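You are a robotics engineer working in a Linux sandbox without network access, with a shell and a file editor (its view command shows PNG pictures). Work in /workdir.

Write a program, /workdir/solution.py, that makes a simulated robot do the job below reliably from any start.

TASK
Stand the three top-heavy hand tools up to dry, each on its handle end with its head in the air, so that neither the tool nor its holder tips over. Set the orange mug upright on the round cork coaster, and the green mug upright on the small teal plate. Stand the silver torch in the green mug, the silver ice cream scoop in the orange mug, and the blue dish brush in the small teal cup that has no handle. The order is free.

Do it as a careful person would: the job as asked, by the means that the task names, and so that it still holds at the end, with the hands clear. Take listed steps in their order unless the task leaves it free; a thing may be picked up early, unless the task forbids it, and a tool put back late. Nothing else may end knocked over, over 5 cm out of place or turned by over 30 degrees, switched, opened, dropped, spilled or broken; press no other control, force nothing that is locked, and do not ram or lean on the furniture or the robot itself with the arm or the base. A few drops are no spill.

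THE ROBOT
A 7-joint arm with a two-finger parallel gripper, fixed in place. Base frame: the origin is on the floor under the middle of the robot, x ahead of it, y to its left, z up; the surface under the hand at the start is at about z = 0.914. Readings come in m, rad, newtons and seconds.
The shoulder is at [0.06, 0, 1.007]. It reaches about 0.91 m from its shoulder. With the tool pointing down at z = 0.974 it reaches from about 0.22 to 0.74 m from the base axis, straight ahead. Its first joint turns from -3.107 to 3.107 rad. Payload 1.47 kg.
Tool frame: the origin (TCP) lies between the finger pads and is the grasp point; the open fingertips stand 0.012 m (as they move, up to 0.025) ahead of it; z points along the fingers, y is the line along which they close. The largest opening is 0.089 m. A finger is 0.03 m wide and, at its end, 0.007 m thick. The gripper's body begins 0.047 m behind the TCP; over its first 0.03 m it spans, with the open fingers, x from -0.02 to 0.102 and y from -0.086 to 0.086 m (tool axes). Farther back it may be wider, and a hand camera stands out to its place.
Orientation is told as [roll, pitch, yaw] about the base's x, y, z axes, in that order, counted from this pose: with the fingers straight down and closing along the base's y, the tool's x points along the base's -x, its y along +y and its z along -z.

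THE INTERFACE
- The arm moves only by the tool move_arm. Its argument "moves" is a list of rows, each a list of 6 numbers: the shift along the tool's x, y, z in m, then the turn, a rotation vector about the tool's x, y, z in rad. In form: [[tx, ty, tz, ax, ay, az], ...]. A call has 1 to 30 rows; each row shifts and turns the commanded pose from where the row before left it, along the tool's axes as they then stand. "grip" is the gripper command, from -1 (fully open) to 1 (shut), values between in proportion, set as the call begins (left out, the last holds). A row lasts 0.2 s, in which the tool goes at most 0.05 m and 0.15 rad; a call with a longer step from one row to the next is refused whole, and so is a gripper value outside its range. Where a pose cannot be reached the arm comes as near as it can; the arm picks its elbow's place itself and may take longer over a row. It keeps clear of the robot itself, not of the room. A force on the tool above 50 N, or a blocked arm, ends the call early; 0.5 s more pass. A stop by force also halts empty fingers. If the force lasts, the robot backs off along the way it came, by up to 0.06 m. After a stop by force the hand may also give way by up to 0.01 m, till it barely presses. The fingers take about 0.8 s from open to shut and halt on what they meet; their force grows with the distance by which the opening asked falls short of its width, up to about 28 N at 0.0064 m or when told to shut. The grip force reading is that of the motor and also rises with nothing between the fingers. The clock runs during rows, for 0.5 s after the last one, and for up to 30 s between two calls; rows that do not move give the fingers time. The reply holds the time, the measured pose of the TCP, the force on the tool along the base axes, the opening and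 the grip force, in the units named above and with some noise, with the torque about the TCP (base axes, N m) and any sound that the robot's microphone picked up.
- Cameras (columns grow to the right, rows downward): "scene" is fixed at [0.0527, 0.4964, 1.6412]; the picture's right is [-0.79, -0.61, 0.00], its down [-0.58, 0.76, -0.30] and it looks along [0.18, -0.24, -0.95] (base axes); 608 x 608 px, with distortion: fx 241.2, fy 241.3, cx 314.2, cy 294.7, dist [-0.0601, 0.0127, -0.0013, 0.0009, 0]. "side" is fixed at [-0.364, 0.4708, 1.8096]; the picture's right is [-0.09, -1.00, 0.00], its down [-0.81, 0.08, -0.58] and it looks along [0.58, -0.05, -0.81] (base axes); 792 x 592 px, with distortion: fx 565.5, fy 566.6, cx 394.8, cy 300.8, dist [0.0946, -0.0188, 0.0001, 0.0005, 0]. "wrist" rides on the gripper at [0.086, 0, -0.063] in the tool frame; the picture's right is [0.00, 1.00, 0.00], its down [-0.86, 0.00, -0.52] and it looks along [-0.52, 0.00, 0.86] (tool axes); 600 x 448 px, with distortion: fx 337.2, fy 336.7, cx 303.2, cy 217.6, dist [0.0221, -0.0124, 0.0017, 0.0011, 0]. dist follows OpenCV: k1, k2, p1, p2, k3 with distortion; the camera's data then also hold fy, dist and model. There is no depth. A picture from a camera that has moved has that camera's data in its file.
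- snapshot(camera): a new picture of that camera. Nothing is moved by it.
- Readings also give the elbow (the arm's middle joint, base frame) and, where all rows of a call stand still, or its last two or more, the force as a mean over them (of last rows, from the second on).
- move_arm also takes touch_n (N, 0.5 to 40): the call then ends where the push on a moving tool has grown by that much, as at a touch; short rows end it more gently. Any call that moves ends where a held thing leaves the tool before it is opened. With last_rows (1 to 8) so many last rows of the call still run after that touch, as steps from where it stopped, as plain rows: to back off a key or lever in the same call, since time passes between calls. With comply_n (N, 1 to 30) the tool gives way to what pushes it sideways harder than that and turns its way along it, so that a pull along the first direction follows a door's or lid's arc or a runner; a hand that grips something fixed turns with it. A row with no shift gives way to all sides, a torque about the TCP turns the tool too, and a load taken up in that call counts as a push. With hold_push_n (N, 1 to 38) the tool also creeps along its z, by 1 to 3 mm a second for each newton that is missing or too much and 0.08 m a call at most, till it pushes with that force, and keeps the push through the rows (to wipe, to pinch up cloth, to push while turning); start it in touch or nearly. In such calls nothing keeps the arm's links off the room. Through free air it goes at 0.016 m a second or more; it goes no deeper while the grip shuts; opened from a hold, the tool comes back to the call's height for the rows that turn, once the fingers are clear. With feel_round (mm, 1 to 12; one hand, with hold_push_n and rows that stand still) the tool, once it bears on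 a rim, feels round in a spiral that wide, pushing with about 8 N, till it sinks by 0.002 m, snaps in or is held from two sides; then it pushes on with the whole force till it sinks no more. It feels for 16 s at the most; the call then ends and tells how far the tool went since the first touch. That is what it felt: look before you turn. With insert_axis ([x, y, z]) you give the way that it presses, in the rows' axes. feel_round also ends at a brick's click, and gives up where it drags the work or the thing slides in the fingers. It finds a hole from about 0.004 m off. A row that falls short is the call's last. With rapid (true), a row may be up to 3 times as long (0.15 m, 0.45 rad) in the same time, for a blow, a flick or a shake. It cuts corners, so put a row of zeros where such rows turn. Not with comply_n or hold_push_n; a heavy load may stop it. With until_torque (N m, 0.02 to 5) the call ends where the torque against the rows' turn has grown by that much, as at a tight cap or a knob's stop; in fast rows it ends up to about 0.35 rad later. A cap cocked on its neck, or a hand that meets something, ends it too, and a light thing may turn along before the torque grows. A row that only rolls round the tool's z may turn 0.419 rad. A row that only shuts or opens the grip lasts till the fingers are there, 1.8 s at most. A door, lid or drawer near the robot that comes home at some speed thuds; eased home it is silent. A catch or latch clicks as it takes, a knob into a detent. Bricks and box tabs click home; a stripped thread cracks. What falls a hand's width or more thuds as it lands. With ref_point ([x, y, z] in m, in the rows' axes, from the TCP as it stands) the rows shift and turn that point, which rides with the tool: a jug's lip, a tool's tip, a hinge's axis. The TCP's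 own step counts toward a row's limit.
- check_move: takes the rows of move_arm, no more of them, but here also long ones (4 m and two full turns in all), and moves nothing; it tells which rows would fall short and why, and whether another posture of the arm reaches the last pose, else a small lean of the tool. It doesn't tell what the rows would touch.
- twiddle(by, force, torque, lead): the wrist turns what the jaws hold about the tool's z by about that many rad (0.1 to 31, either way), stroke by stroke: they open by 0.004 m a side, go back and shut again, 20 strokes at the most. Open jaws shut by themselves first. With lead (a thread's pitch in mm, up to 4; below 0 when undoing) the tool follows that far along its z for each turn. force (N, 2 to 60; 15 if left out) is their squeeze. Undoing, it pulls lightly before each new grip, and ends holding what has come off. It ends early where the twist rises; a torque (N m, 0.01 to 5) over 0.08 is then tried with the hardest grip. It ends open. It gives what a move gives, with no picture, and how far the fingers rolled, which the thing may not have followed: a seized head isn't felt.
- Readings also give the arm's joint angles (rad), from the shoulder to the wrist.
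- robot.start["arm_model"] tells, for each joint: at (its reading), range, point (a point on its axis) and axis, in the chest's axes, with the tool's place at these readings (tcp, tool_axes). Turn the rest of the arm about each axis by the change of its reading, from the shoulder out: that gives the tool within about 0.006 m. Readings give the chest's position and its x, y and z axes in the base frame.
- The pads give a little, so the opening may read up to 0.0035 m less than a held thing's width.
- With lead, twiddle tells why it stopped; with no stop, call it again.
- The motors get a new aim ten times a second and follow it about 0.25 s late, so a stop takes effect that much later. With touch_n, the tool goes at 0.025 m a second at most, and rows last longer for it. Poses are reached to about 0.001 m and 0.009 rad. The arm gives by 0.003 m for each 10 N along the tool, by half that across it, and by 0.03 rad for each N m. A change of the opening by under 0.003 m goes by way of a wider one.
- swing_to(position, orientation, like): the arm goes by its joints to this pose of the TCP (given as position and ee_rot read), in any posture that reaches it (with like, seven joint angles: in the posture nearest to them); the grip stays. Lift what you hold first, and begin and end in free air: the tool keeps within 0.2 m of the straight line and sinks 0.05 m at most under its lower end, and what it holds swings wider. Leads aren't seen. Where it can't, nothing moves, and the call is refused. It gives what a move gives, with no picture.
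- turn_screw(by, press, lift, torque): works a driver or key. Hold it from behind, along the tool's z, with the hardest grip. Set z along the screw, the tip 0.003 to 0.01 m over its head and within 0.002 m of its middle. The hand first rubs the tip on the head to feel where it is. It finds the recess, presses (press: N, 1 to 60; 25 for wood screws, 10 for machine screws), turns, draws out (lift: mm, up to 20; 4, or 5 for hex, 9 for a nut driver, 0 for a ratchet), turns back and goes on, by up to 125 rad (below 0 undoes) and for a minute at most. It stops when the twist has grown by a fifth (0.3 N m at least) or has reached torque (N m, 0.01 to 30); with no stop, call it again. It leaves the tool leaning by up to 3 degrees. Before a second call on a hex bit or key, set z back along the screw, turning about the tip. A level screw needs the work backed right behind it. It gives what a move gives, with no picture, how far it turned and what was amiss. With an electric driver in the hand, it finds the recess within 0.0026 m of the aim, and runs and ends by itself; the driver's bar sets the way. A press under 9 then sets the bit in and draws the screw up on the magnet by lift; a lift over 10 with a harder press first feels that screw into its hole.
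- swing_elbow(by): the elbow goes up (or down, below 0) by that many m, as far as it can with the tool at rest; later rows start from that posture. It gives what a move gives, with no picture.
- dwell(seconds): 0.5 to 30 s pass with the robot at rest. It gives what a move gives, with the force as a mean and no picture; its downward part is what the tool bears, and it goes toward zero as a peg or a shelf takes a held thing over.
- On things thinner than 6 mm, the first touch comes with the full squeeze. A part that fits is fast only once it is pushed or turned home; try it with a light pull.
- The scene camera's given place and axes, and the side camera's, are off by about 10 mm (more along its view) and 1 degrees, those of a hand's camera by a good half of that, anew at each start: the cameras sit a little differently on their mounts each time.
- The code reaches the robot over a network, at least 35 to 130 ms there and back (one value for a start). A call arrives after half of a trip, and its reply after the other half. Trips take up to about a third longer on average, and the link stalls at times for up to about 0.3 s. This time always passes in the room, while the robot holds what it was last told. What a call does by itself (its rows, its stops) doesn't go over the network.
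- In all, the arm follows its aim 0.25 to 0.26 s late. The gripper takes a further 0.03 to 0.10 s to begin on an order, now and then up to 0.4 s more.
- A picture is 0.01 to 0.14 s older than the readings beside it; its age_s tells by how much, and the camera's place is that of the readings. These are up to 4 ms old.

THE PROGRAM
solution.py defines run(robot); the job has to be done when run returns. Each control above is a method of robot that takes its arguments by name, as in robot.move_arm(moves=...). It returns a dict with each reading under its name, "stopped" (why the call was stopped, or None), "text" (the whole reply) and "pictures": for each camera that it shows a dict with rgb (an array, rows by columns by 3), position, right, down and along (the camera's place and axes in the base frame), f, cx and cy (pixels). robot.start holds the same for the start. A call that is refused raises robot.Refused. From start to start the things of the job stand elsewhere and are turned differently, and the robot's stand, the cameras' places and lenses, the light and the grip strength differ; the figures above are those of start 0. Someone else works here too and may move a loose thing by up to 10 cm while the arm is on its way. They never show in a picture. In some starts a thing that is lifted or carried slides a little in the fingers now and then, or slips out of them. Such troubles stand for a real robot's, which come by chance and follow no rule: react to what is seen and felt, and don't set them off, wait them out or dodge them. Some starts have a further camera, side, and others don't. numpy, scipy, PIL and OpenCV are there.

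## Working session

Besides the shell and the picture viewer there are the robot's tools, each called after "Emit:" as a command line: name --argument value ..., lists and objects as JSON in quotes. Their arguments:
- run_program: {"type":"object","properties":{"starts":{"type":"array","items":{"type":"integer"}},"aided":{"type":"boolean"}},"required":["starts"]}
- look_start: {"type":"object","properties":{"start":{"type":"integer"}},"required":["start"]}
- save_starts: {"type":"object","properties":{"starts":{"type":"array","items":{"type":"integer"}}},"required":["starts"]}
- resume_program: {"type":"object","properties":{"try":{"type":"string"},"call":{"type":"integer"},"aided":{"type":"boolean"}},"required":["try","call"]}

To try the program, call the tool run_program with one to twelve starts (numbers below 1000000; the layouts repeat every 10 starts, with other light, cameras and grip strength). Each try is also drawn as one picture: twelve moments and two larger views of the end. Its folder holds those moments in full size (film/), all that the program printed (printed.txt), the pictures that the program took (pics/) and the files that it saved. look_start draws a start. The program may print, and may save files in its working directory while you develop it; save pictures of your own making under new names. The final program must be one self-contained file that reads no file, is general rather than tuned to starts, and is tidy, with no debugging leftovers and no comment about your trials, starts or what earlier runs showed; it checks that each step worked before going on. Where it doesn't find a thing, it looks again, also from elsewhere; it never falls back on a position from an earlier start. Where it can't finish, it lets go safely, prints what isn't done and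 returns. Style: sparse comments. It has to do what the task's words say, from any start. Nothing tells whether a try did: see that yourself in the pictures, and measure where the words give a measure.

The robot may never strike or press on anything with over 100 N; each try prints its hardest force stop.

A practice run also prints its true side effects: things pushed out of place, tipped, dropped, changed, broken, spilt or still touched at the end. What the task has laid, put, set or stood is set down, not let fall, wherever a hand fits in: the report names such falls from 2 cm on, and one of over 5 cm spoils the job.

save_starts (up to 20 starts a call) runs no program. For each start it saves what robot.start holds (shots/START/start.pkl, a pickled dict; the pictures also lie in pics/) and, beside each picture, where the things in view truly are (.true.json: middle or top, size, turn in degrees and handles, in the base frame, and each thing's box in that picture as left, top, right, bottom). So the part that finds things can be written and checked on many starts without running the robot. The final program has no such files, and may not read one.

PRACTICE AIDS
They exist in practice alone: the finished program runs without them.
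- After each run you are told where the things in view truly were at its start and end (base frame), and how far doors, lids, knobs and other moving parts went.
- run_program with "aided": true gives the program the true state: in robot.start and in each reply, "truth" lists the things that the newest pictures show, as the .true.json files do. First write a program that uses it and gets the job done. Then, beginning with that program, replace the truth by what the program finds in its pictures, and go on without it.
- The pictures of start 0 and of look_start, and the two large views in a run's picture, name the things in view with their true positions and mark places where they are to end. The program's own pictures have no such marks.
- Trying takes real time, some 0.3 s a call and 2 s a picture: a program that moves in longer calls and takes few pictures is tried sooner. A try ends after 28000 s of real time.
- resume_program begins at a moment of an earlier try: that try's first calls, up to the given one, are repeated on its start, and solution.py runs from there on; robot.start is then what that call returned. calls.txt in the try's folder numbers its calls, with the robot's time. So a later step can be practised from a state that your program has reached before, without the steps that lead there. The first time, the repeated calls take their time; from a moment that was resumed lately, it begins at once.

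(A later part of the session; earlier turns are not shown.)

View /workdir/runs/002_start0/film.png

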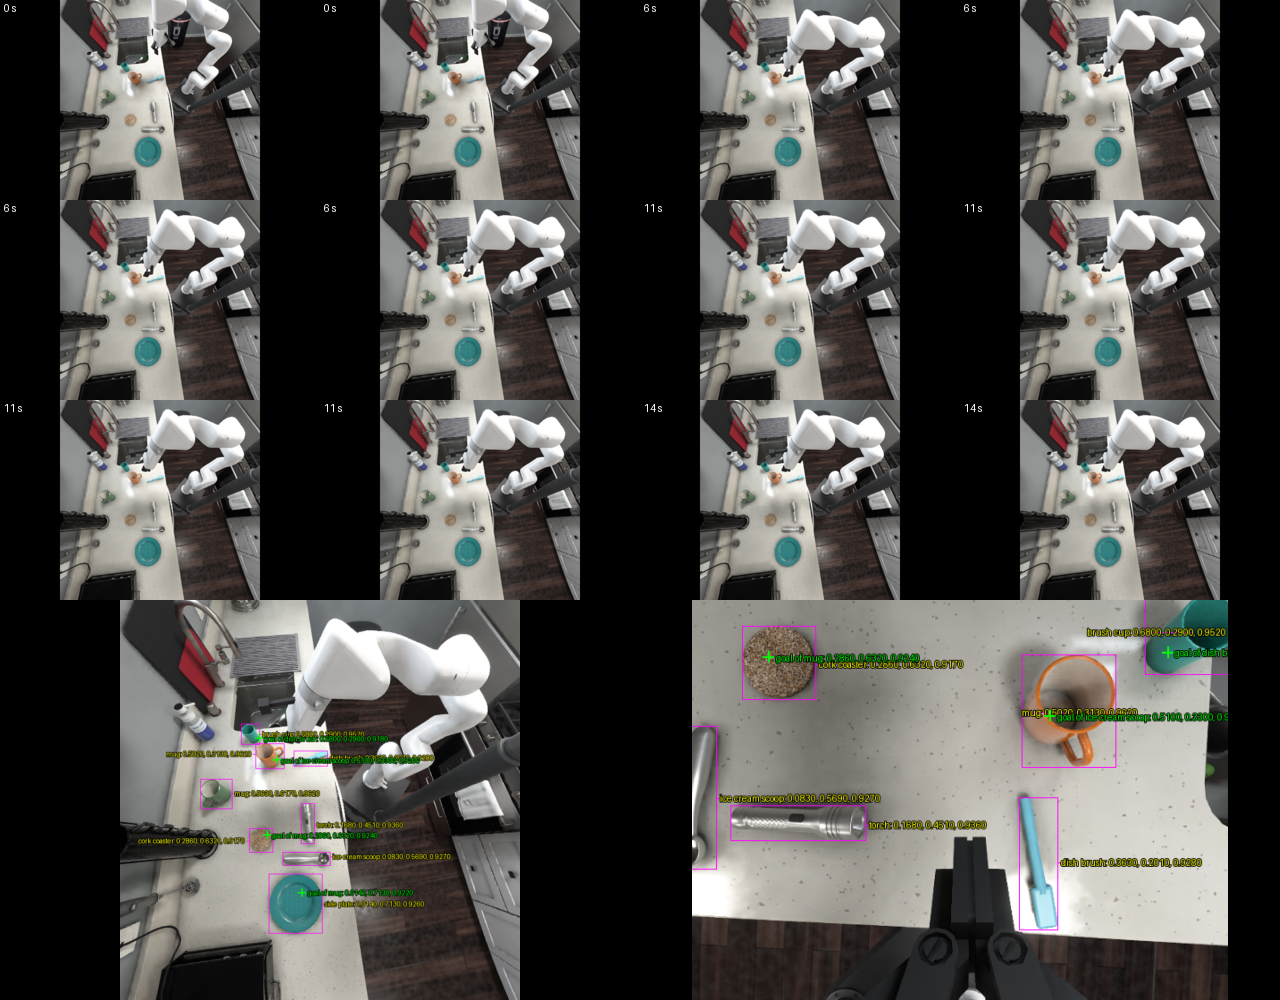

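```bash
cd /workdir; python3 -c "
import cv2, numpy as np
a=[cv2.imread(f'shots/{i}/pics/000_scene.png') for i in (2,12)]
a=[cv2.resize(x[:400,200:608] if k==0 else x[:400,0:408],None,fx=2,fy=2,interpolation=cv2.INTER_CUBIC) for k,x in enumerate(a)]
cv2.imwrite('v/a.png',np.hstack(a))
"
```

```text
(no output)
```

View /workdir/v/a.png

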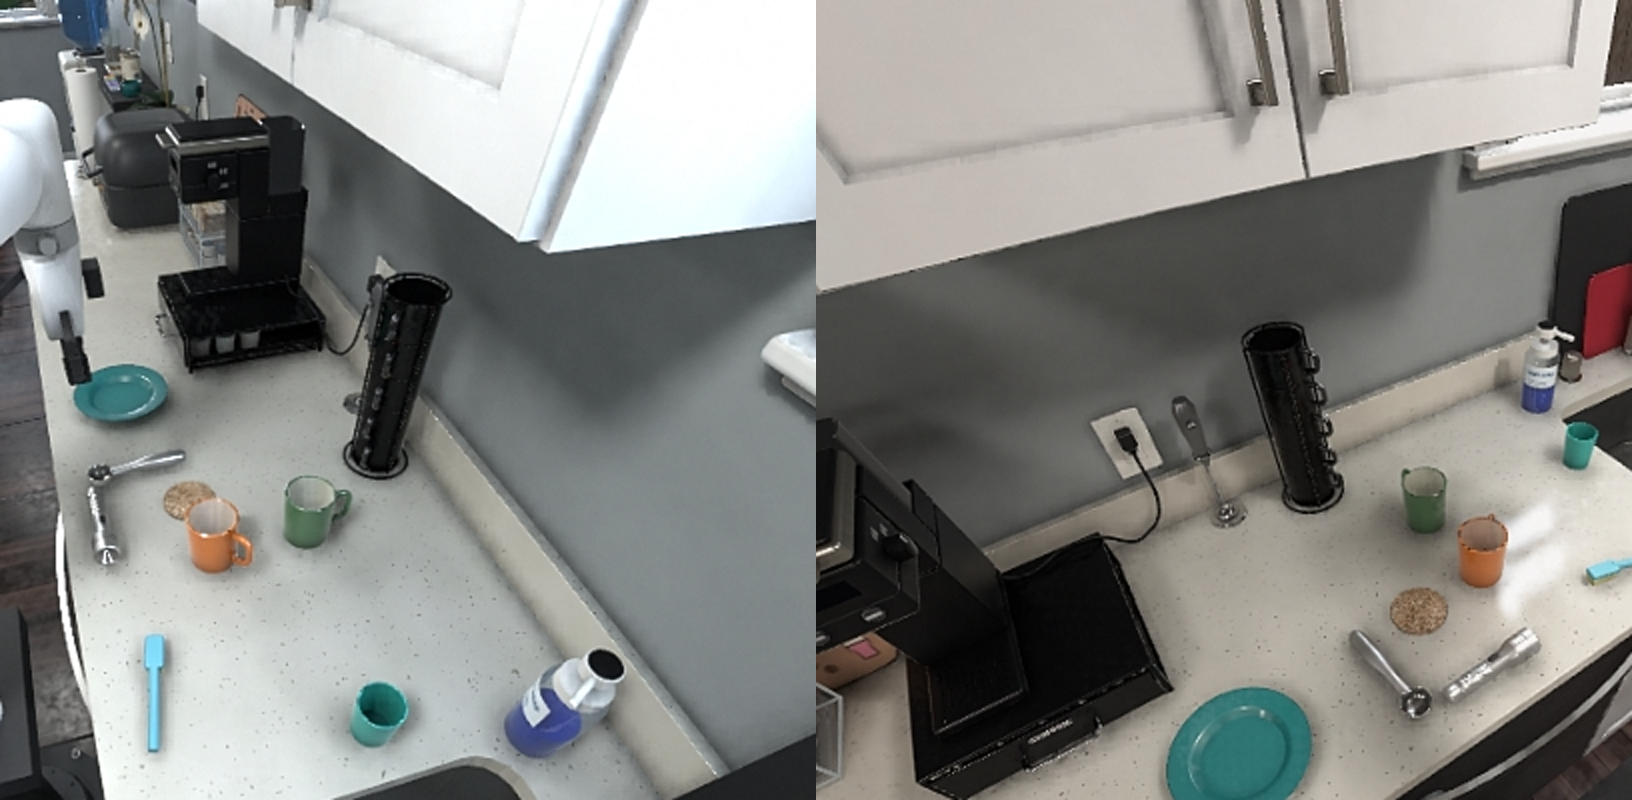

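```bash
cd /workdir; cat > tri.py <<'E'
import pickle, numpy as np, cv2
def cam(i): return pickle.load(open(f'shots/{i}/start.pkl','rb'))['pictures']['scene']
def ray(p,uv):
    K=np.array([[p['f'],0,p['cx']],[0,p['fy'],p['cy']],[0,0,1]])
    x=cv2.undistortPoints(np.array([[uv]],float),K,p['dist'])[0,0]
    d=p['right']*x[0]+p['down']*x[1]+p['along']; return p['position'],d/np.linalg.norm(d)
A,B=cam(2),cam(12)
a=lambda u,v:ray(A,(u/2+200,v/2)); b=lambda u,v:ray(B,((u-816)/2,v/2))
def tri(*rs):
    M=sum(np.eye(3)-np.outer(d,d) for o,d in rs); return np.linalg.solve(M,sum((np.eye(3)-np.outer(d,d))@o for o,d in rs)).round(3)
def pl(r,z=0.914): o,d=r; return (o+d*(z-o[2])/d[2]).round(3)
print('cab corner',tri(a(518,240),b(1598,125)))
print('door gap',tri(a(292,83),b(1309,178)))
print('rack top',tri(a(416,288),b(1274,337)),'rack base',pl(a(376,460)),pl(b(1313,494)))
print('bottle top',tri(a(605,664),b(1547,326)))
print('edge',pl(a(100,780)),pl(a(50,400)),pl(b(1400,795)),pl(b(1630,640)))
print('back',pl(a(660,780)),pl(a(415,480)),pl(b(1400,447)))
print('drawer',pl(a(192,373)),pl(a(322,350)),pl(b(1172,692)), 'top', tri(a(186,333),b(1160,665)))
print('handle',tri(a(300,5),b(1335,92)))
print('sink',pl(a(335,797)),pl(a(480,757)))
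E
python3 tri.py
```

```text
cab corner [ 0.68  -0.181  1.491]
door gap [0.683 0.23  1.492]
rack top [0.902 0.24  1.24 ] rack base [0.923 0.25  0.914] [0.874 0.243 0.914]
bottle top [ 0.871 -0.33   1.106]
edge [ 0.309 -0.219  0.914] [0.329 0.634 0.914] [0.276 0.413 0.914] [ 0.272 -0.018  0.914]
back [ 1.016 -0.436  0.914] [0.97  0.177 0.914] [0.902 0.021 0.914]
drawer [0.651 0.643 0.914] [0.974 0.65  0.914] [0.601 0.617 0.914] top [0.616 0.61  1.008]
handle [0.672 0.194 1.557]
sink [ 0.593 -0.325  0.914] [ 0.8   -0.334  0.914]
```

```bash
cd /workdir; cat > solution.py <<'E'
import pickle, numpy as np
from scipy.spatial.transform import Rotation as Rot
R0=np.diag([-1.,1,-1]); SH=np.array([0.06,0,1.007]); UP=np.array([0,0,1.])
def wrap(a): return (a+np.pi)%(2*np.pi)-np.pi
def axes(psi,th):
    h=np.array([np.cos(psi),np.sin(psi),0]); x=h*np.cos(th)+UP*np.sin(th); z=h*np.sin(th)-UP*np.cos(th)
    return np.stack([x,np.cross(z,x),z],1)
def az(p): return np.arctan2(p[1]-SH[1],p[0]-SH[0])
class B:
    def __init__(s,robot):
        s.r=robot; s.last=robot.start; s.log=[]; s.truth={}
        s.upd(robot.start)
    def upd(s,r):
        if 'truth' in r: s.truth=r['truth']
    def pose(s):
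        return np.array(s.last['position']), Rot.from_euler('xyz',s.last['ee_rot']).as_matrix()@R0
    def par(s):
        p,R=s.pose(); psi=np.arctan2(R[0,1],-R[1,1]); h=np.array([np.cos(psi),np.sin(psi),0])
        return np.array([az(p),np.hypot(*(p-SH)[:2]),p[2],wrap(psi-az(p)),np.arctan2(R[:,2]@h,-R[2,2])])
    def follow(s,poses,**k):
        p,R=s.pose(); rows=[]
        for q,Q in poses:
            rv=Rot.from_matrix(R.T@Q).as_rotvec(); n=int(max(np.linalg.norm(q-p)/0.04,np.linalg.norm(rv)/0.13))+1
            d=(q-p)/n
            for i in range(n):
                rows.append(list(R.T@d)+list(rv/n)); R=R@Rot.from_rotvec(rv/n).as_matrix()
            p=q
        rows+= [[0]*6]*2
        for i in range(0,len(rows),30):
            s.last=s.r.move_arm(moves=[[float(v) for v in r] for r in rows[i:i+30]],**k)
            if s.last['stopped'] or any('reach' in a for a in s.last): print(s.last['text']); break
    def go(s,p,psi,th,**k):
        a=s.par(); b=np.array([az(p),np.hypot(*(p-SH)[:2]),p[2],wrap(psi-az(p)),th])
        n=int(max(abs(b[0]-a[0])*0.6/0.04,abs(b[3]-a[3]+b[0]-a[0])/0.12,1))+1
        P=[]
        for t in np.linspace(0,1,n+1)[1:]:
            c=a+(b-a)*t; P.append((np.array([SH[0]+c[1]*np.cos(c[0]),c[1]*np.sin(c[0]),c[2]]),axes(c[0]+c[3],c[4])))
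        s.follow(P,**k)
    def snap(s,tag,cam='wrist'):
        r=s.r.snapshot(camera=cam); pic=r['pictures'][cam]; s.upd(r)
        s.log.append(dict(tag=tag,cam=cam,pic=pic,truth=r.get('truth'),last={k:v for k,v in s.last.items() if k not in('pictures',)}))
        print(tag,s.last['position'],s.last['joint angles'])
CAM=np.array([0.086,0,-0.063])
def run(robot):
    b=B(robot); T=robot.start['truth']; T=T['things'] if isinstance(T,dict) else T
    T=[t for t in T if 'size' in t and ('centre' in t or t['name']=='brush cup')]
    p,R=b.pose(); a=az(p)
    b.last=robot.swing_to(position=[SH[0]+0.34*np.cos(a),0.34*np.sin(a),1.23],orientation=[0,0.6,float(wrap(a-np.pi))],like=[a,-0.5,0,2,0,1.2,0])
    torch=[t for t in T if t['name']=='torch'][0]
    n=0 if torch['centre'][0]>0.3 else np.pi/4
    N=np.array([np.cos(n),np.sin(n),0]); Tt=np.array([-N[1],N[0],0])
    for k,al in enumerate((-0.25,0,0.25,0.5)):
        p=N*(0.46)+Tt*al+UP*1.24
        b.go(p,n+0.5*(az(p)-n),0.66,grip=1); b.snap('survey%d'%k)
    b.snap('fixed','scene')
    done=set()
    for t in T:
        c=np.array(t.get('centre',t.get('top')))
        key=(t['name'],tuple(c[:2].round(2)))
        if key in done: continue
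        done.add(key)
        if t['name'] in('torch','dish brush','ice cream scoop'):
            psi=np.radians(t['yaw']); h=np.array([np.cos(psi),np.sin(psi),0])
            if abs(wrap(psi-az(c)))>3.0: psi=az(c)+np.sign(wrap(psi-az(c)))*3.0
            p=c+0.03*h; p[2]=1.10
            b.go(p,psi,0.0,grip=-1); b.snap('hover '+t['name'])
            p=c-0.03*np.array([np.cos(az(c)),np.sin(az(c)),0]); p[2]=1.10
            b.go(p,az(c)+1e-3,0.4); b.snap('top '+t['name'])
        else:
            r=np.hypot(*(c-SH)[:2]); h=np.array([np.cos(az(c)),np.sin(az(c)),0])
            th=0.6 if r<0.7 else 0.8
            p=c-h*(0.07 if r<0.7 else 0.13); p[2]=1.14
            b.go(p,az(c),th,grip=-1); b.snap('top '+t['name'])
    pickle.dump(b.log,open('log.pkl','wb'))
E
```

```text
(no output)
```

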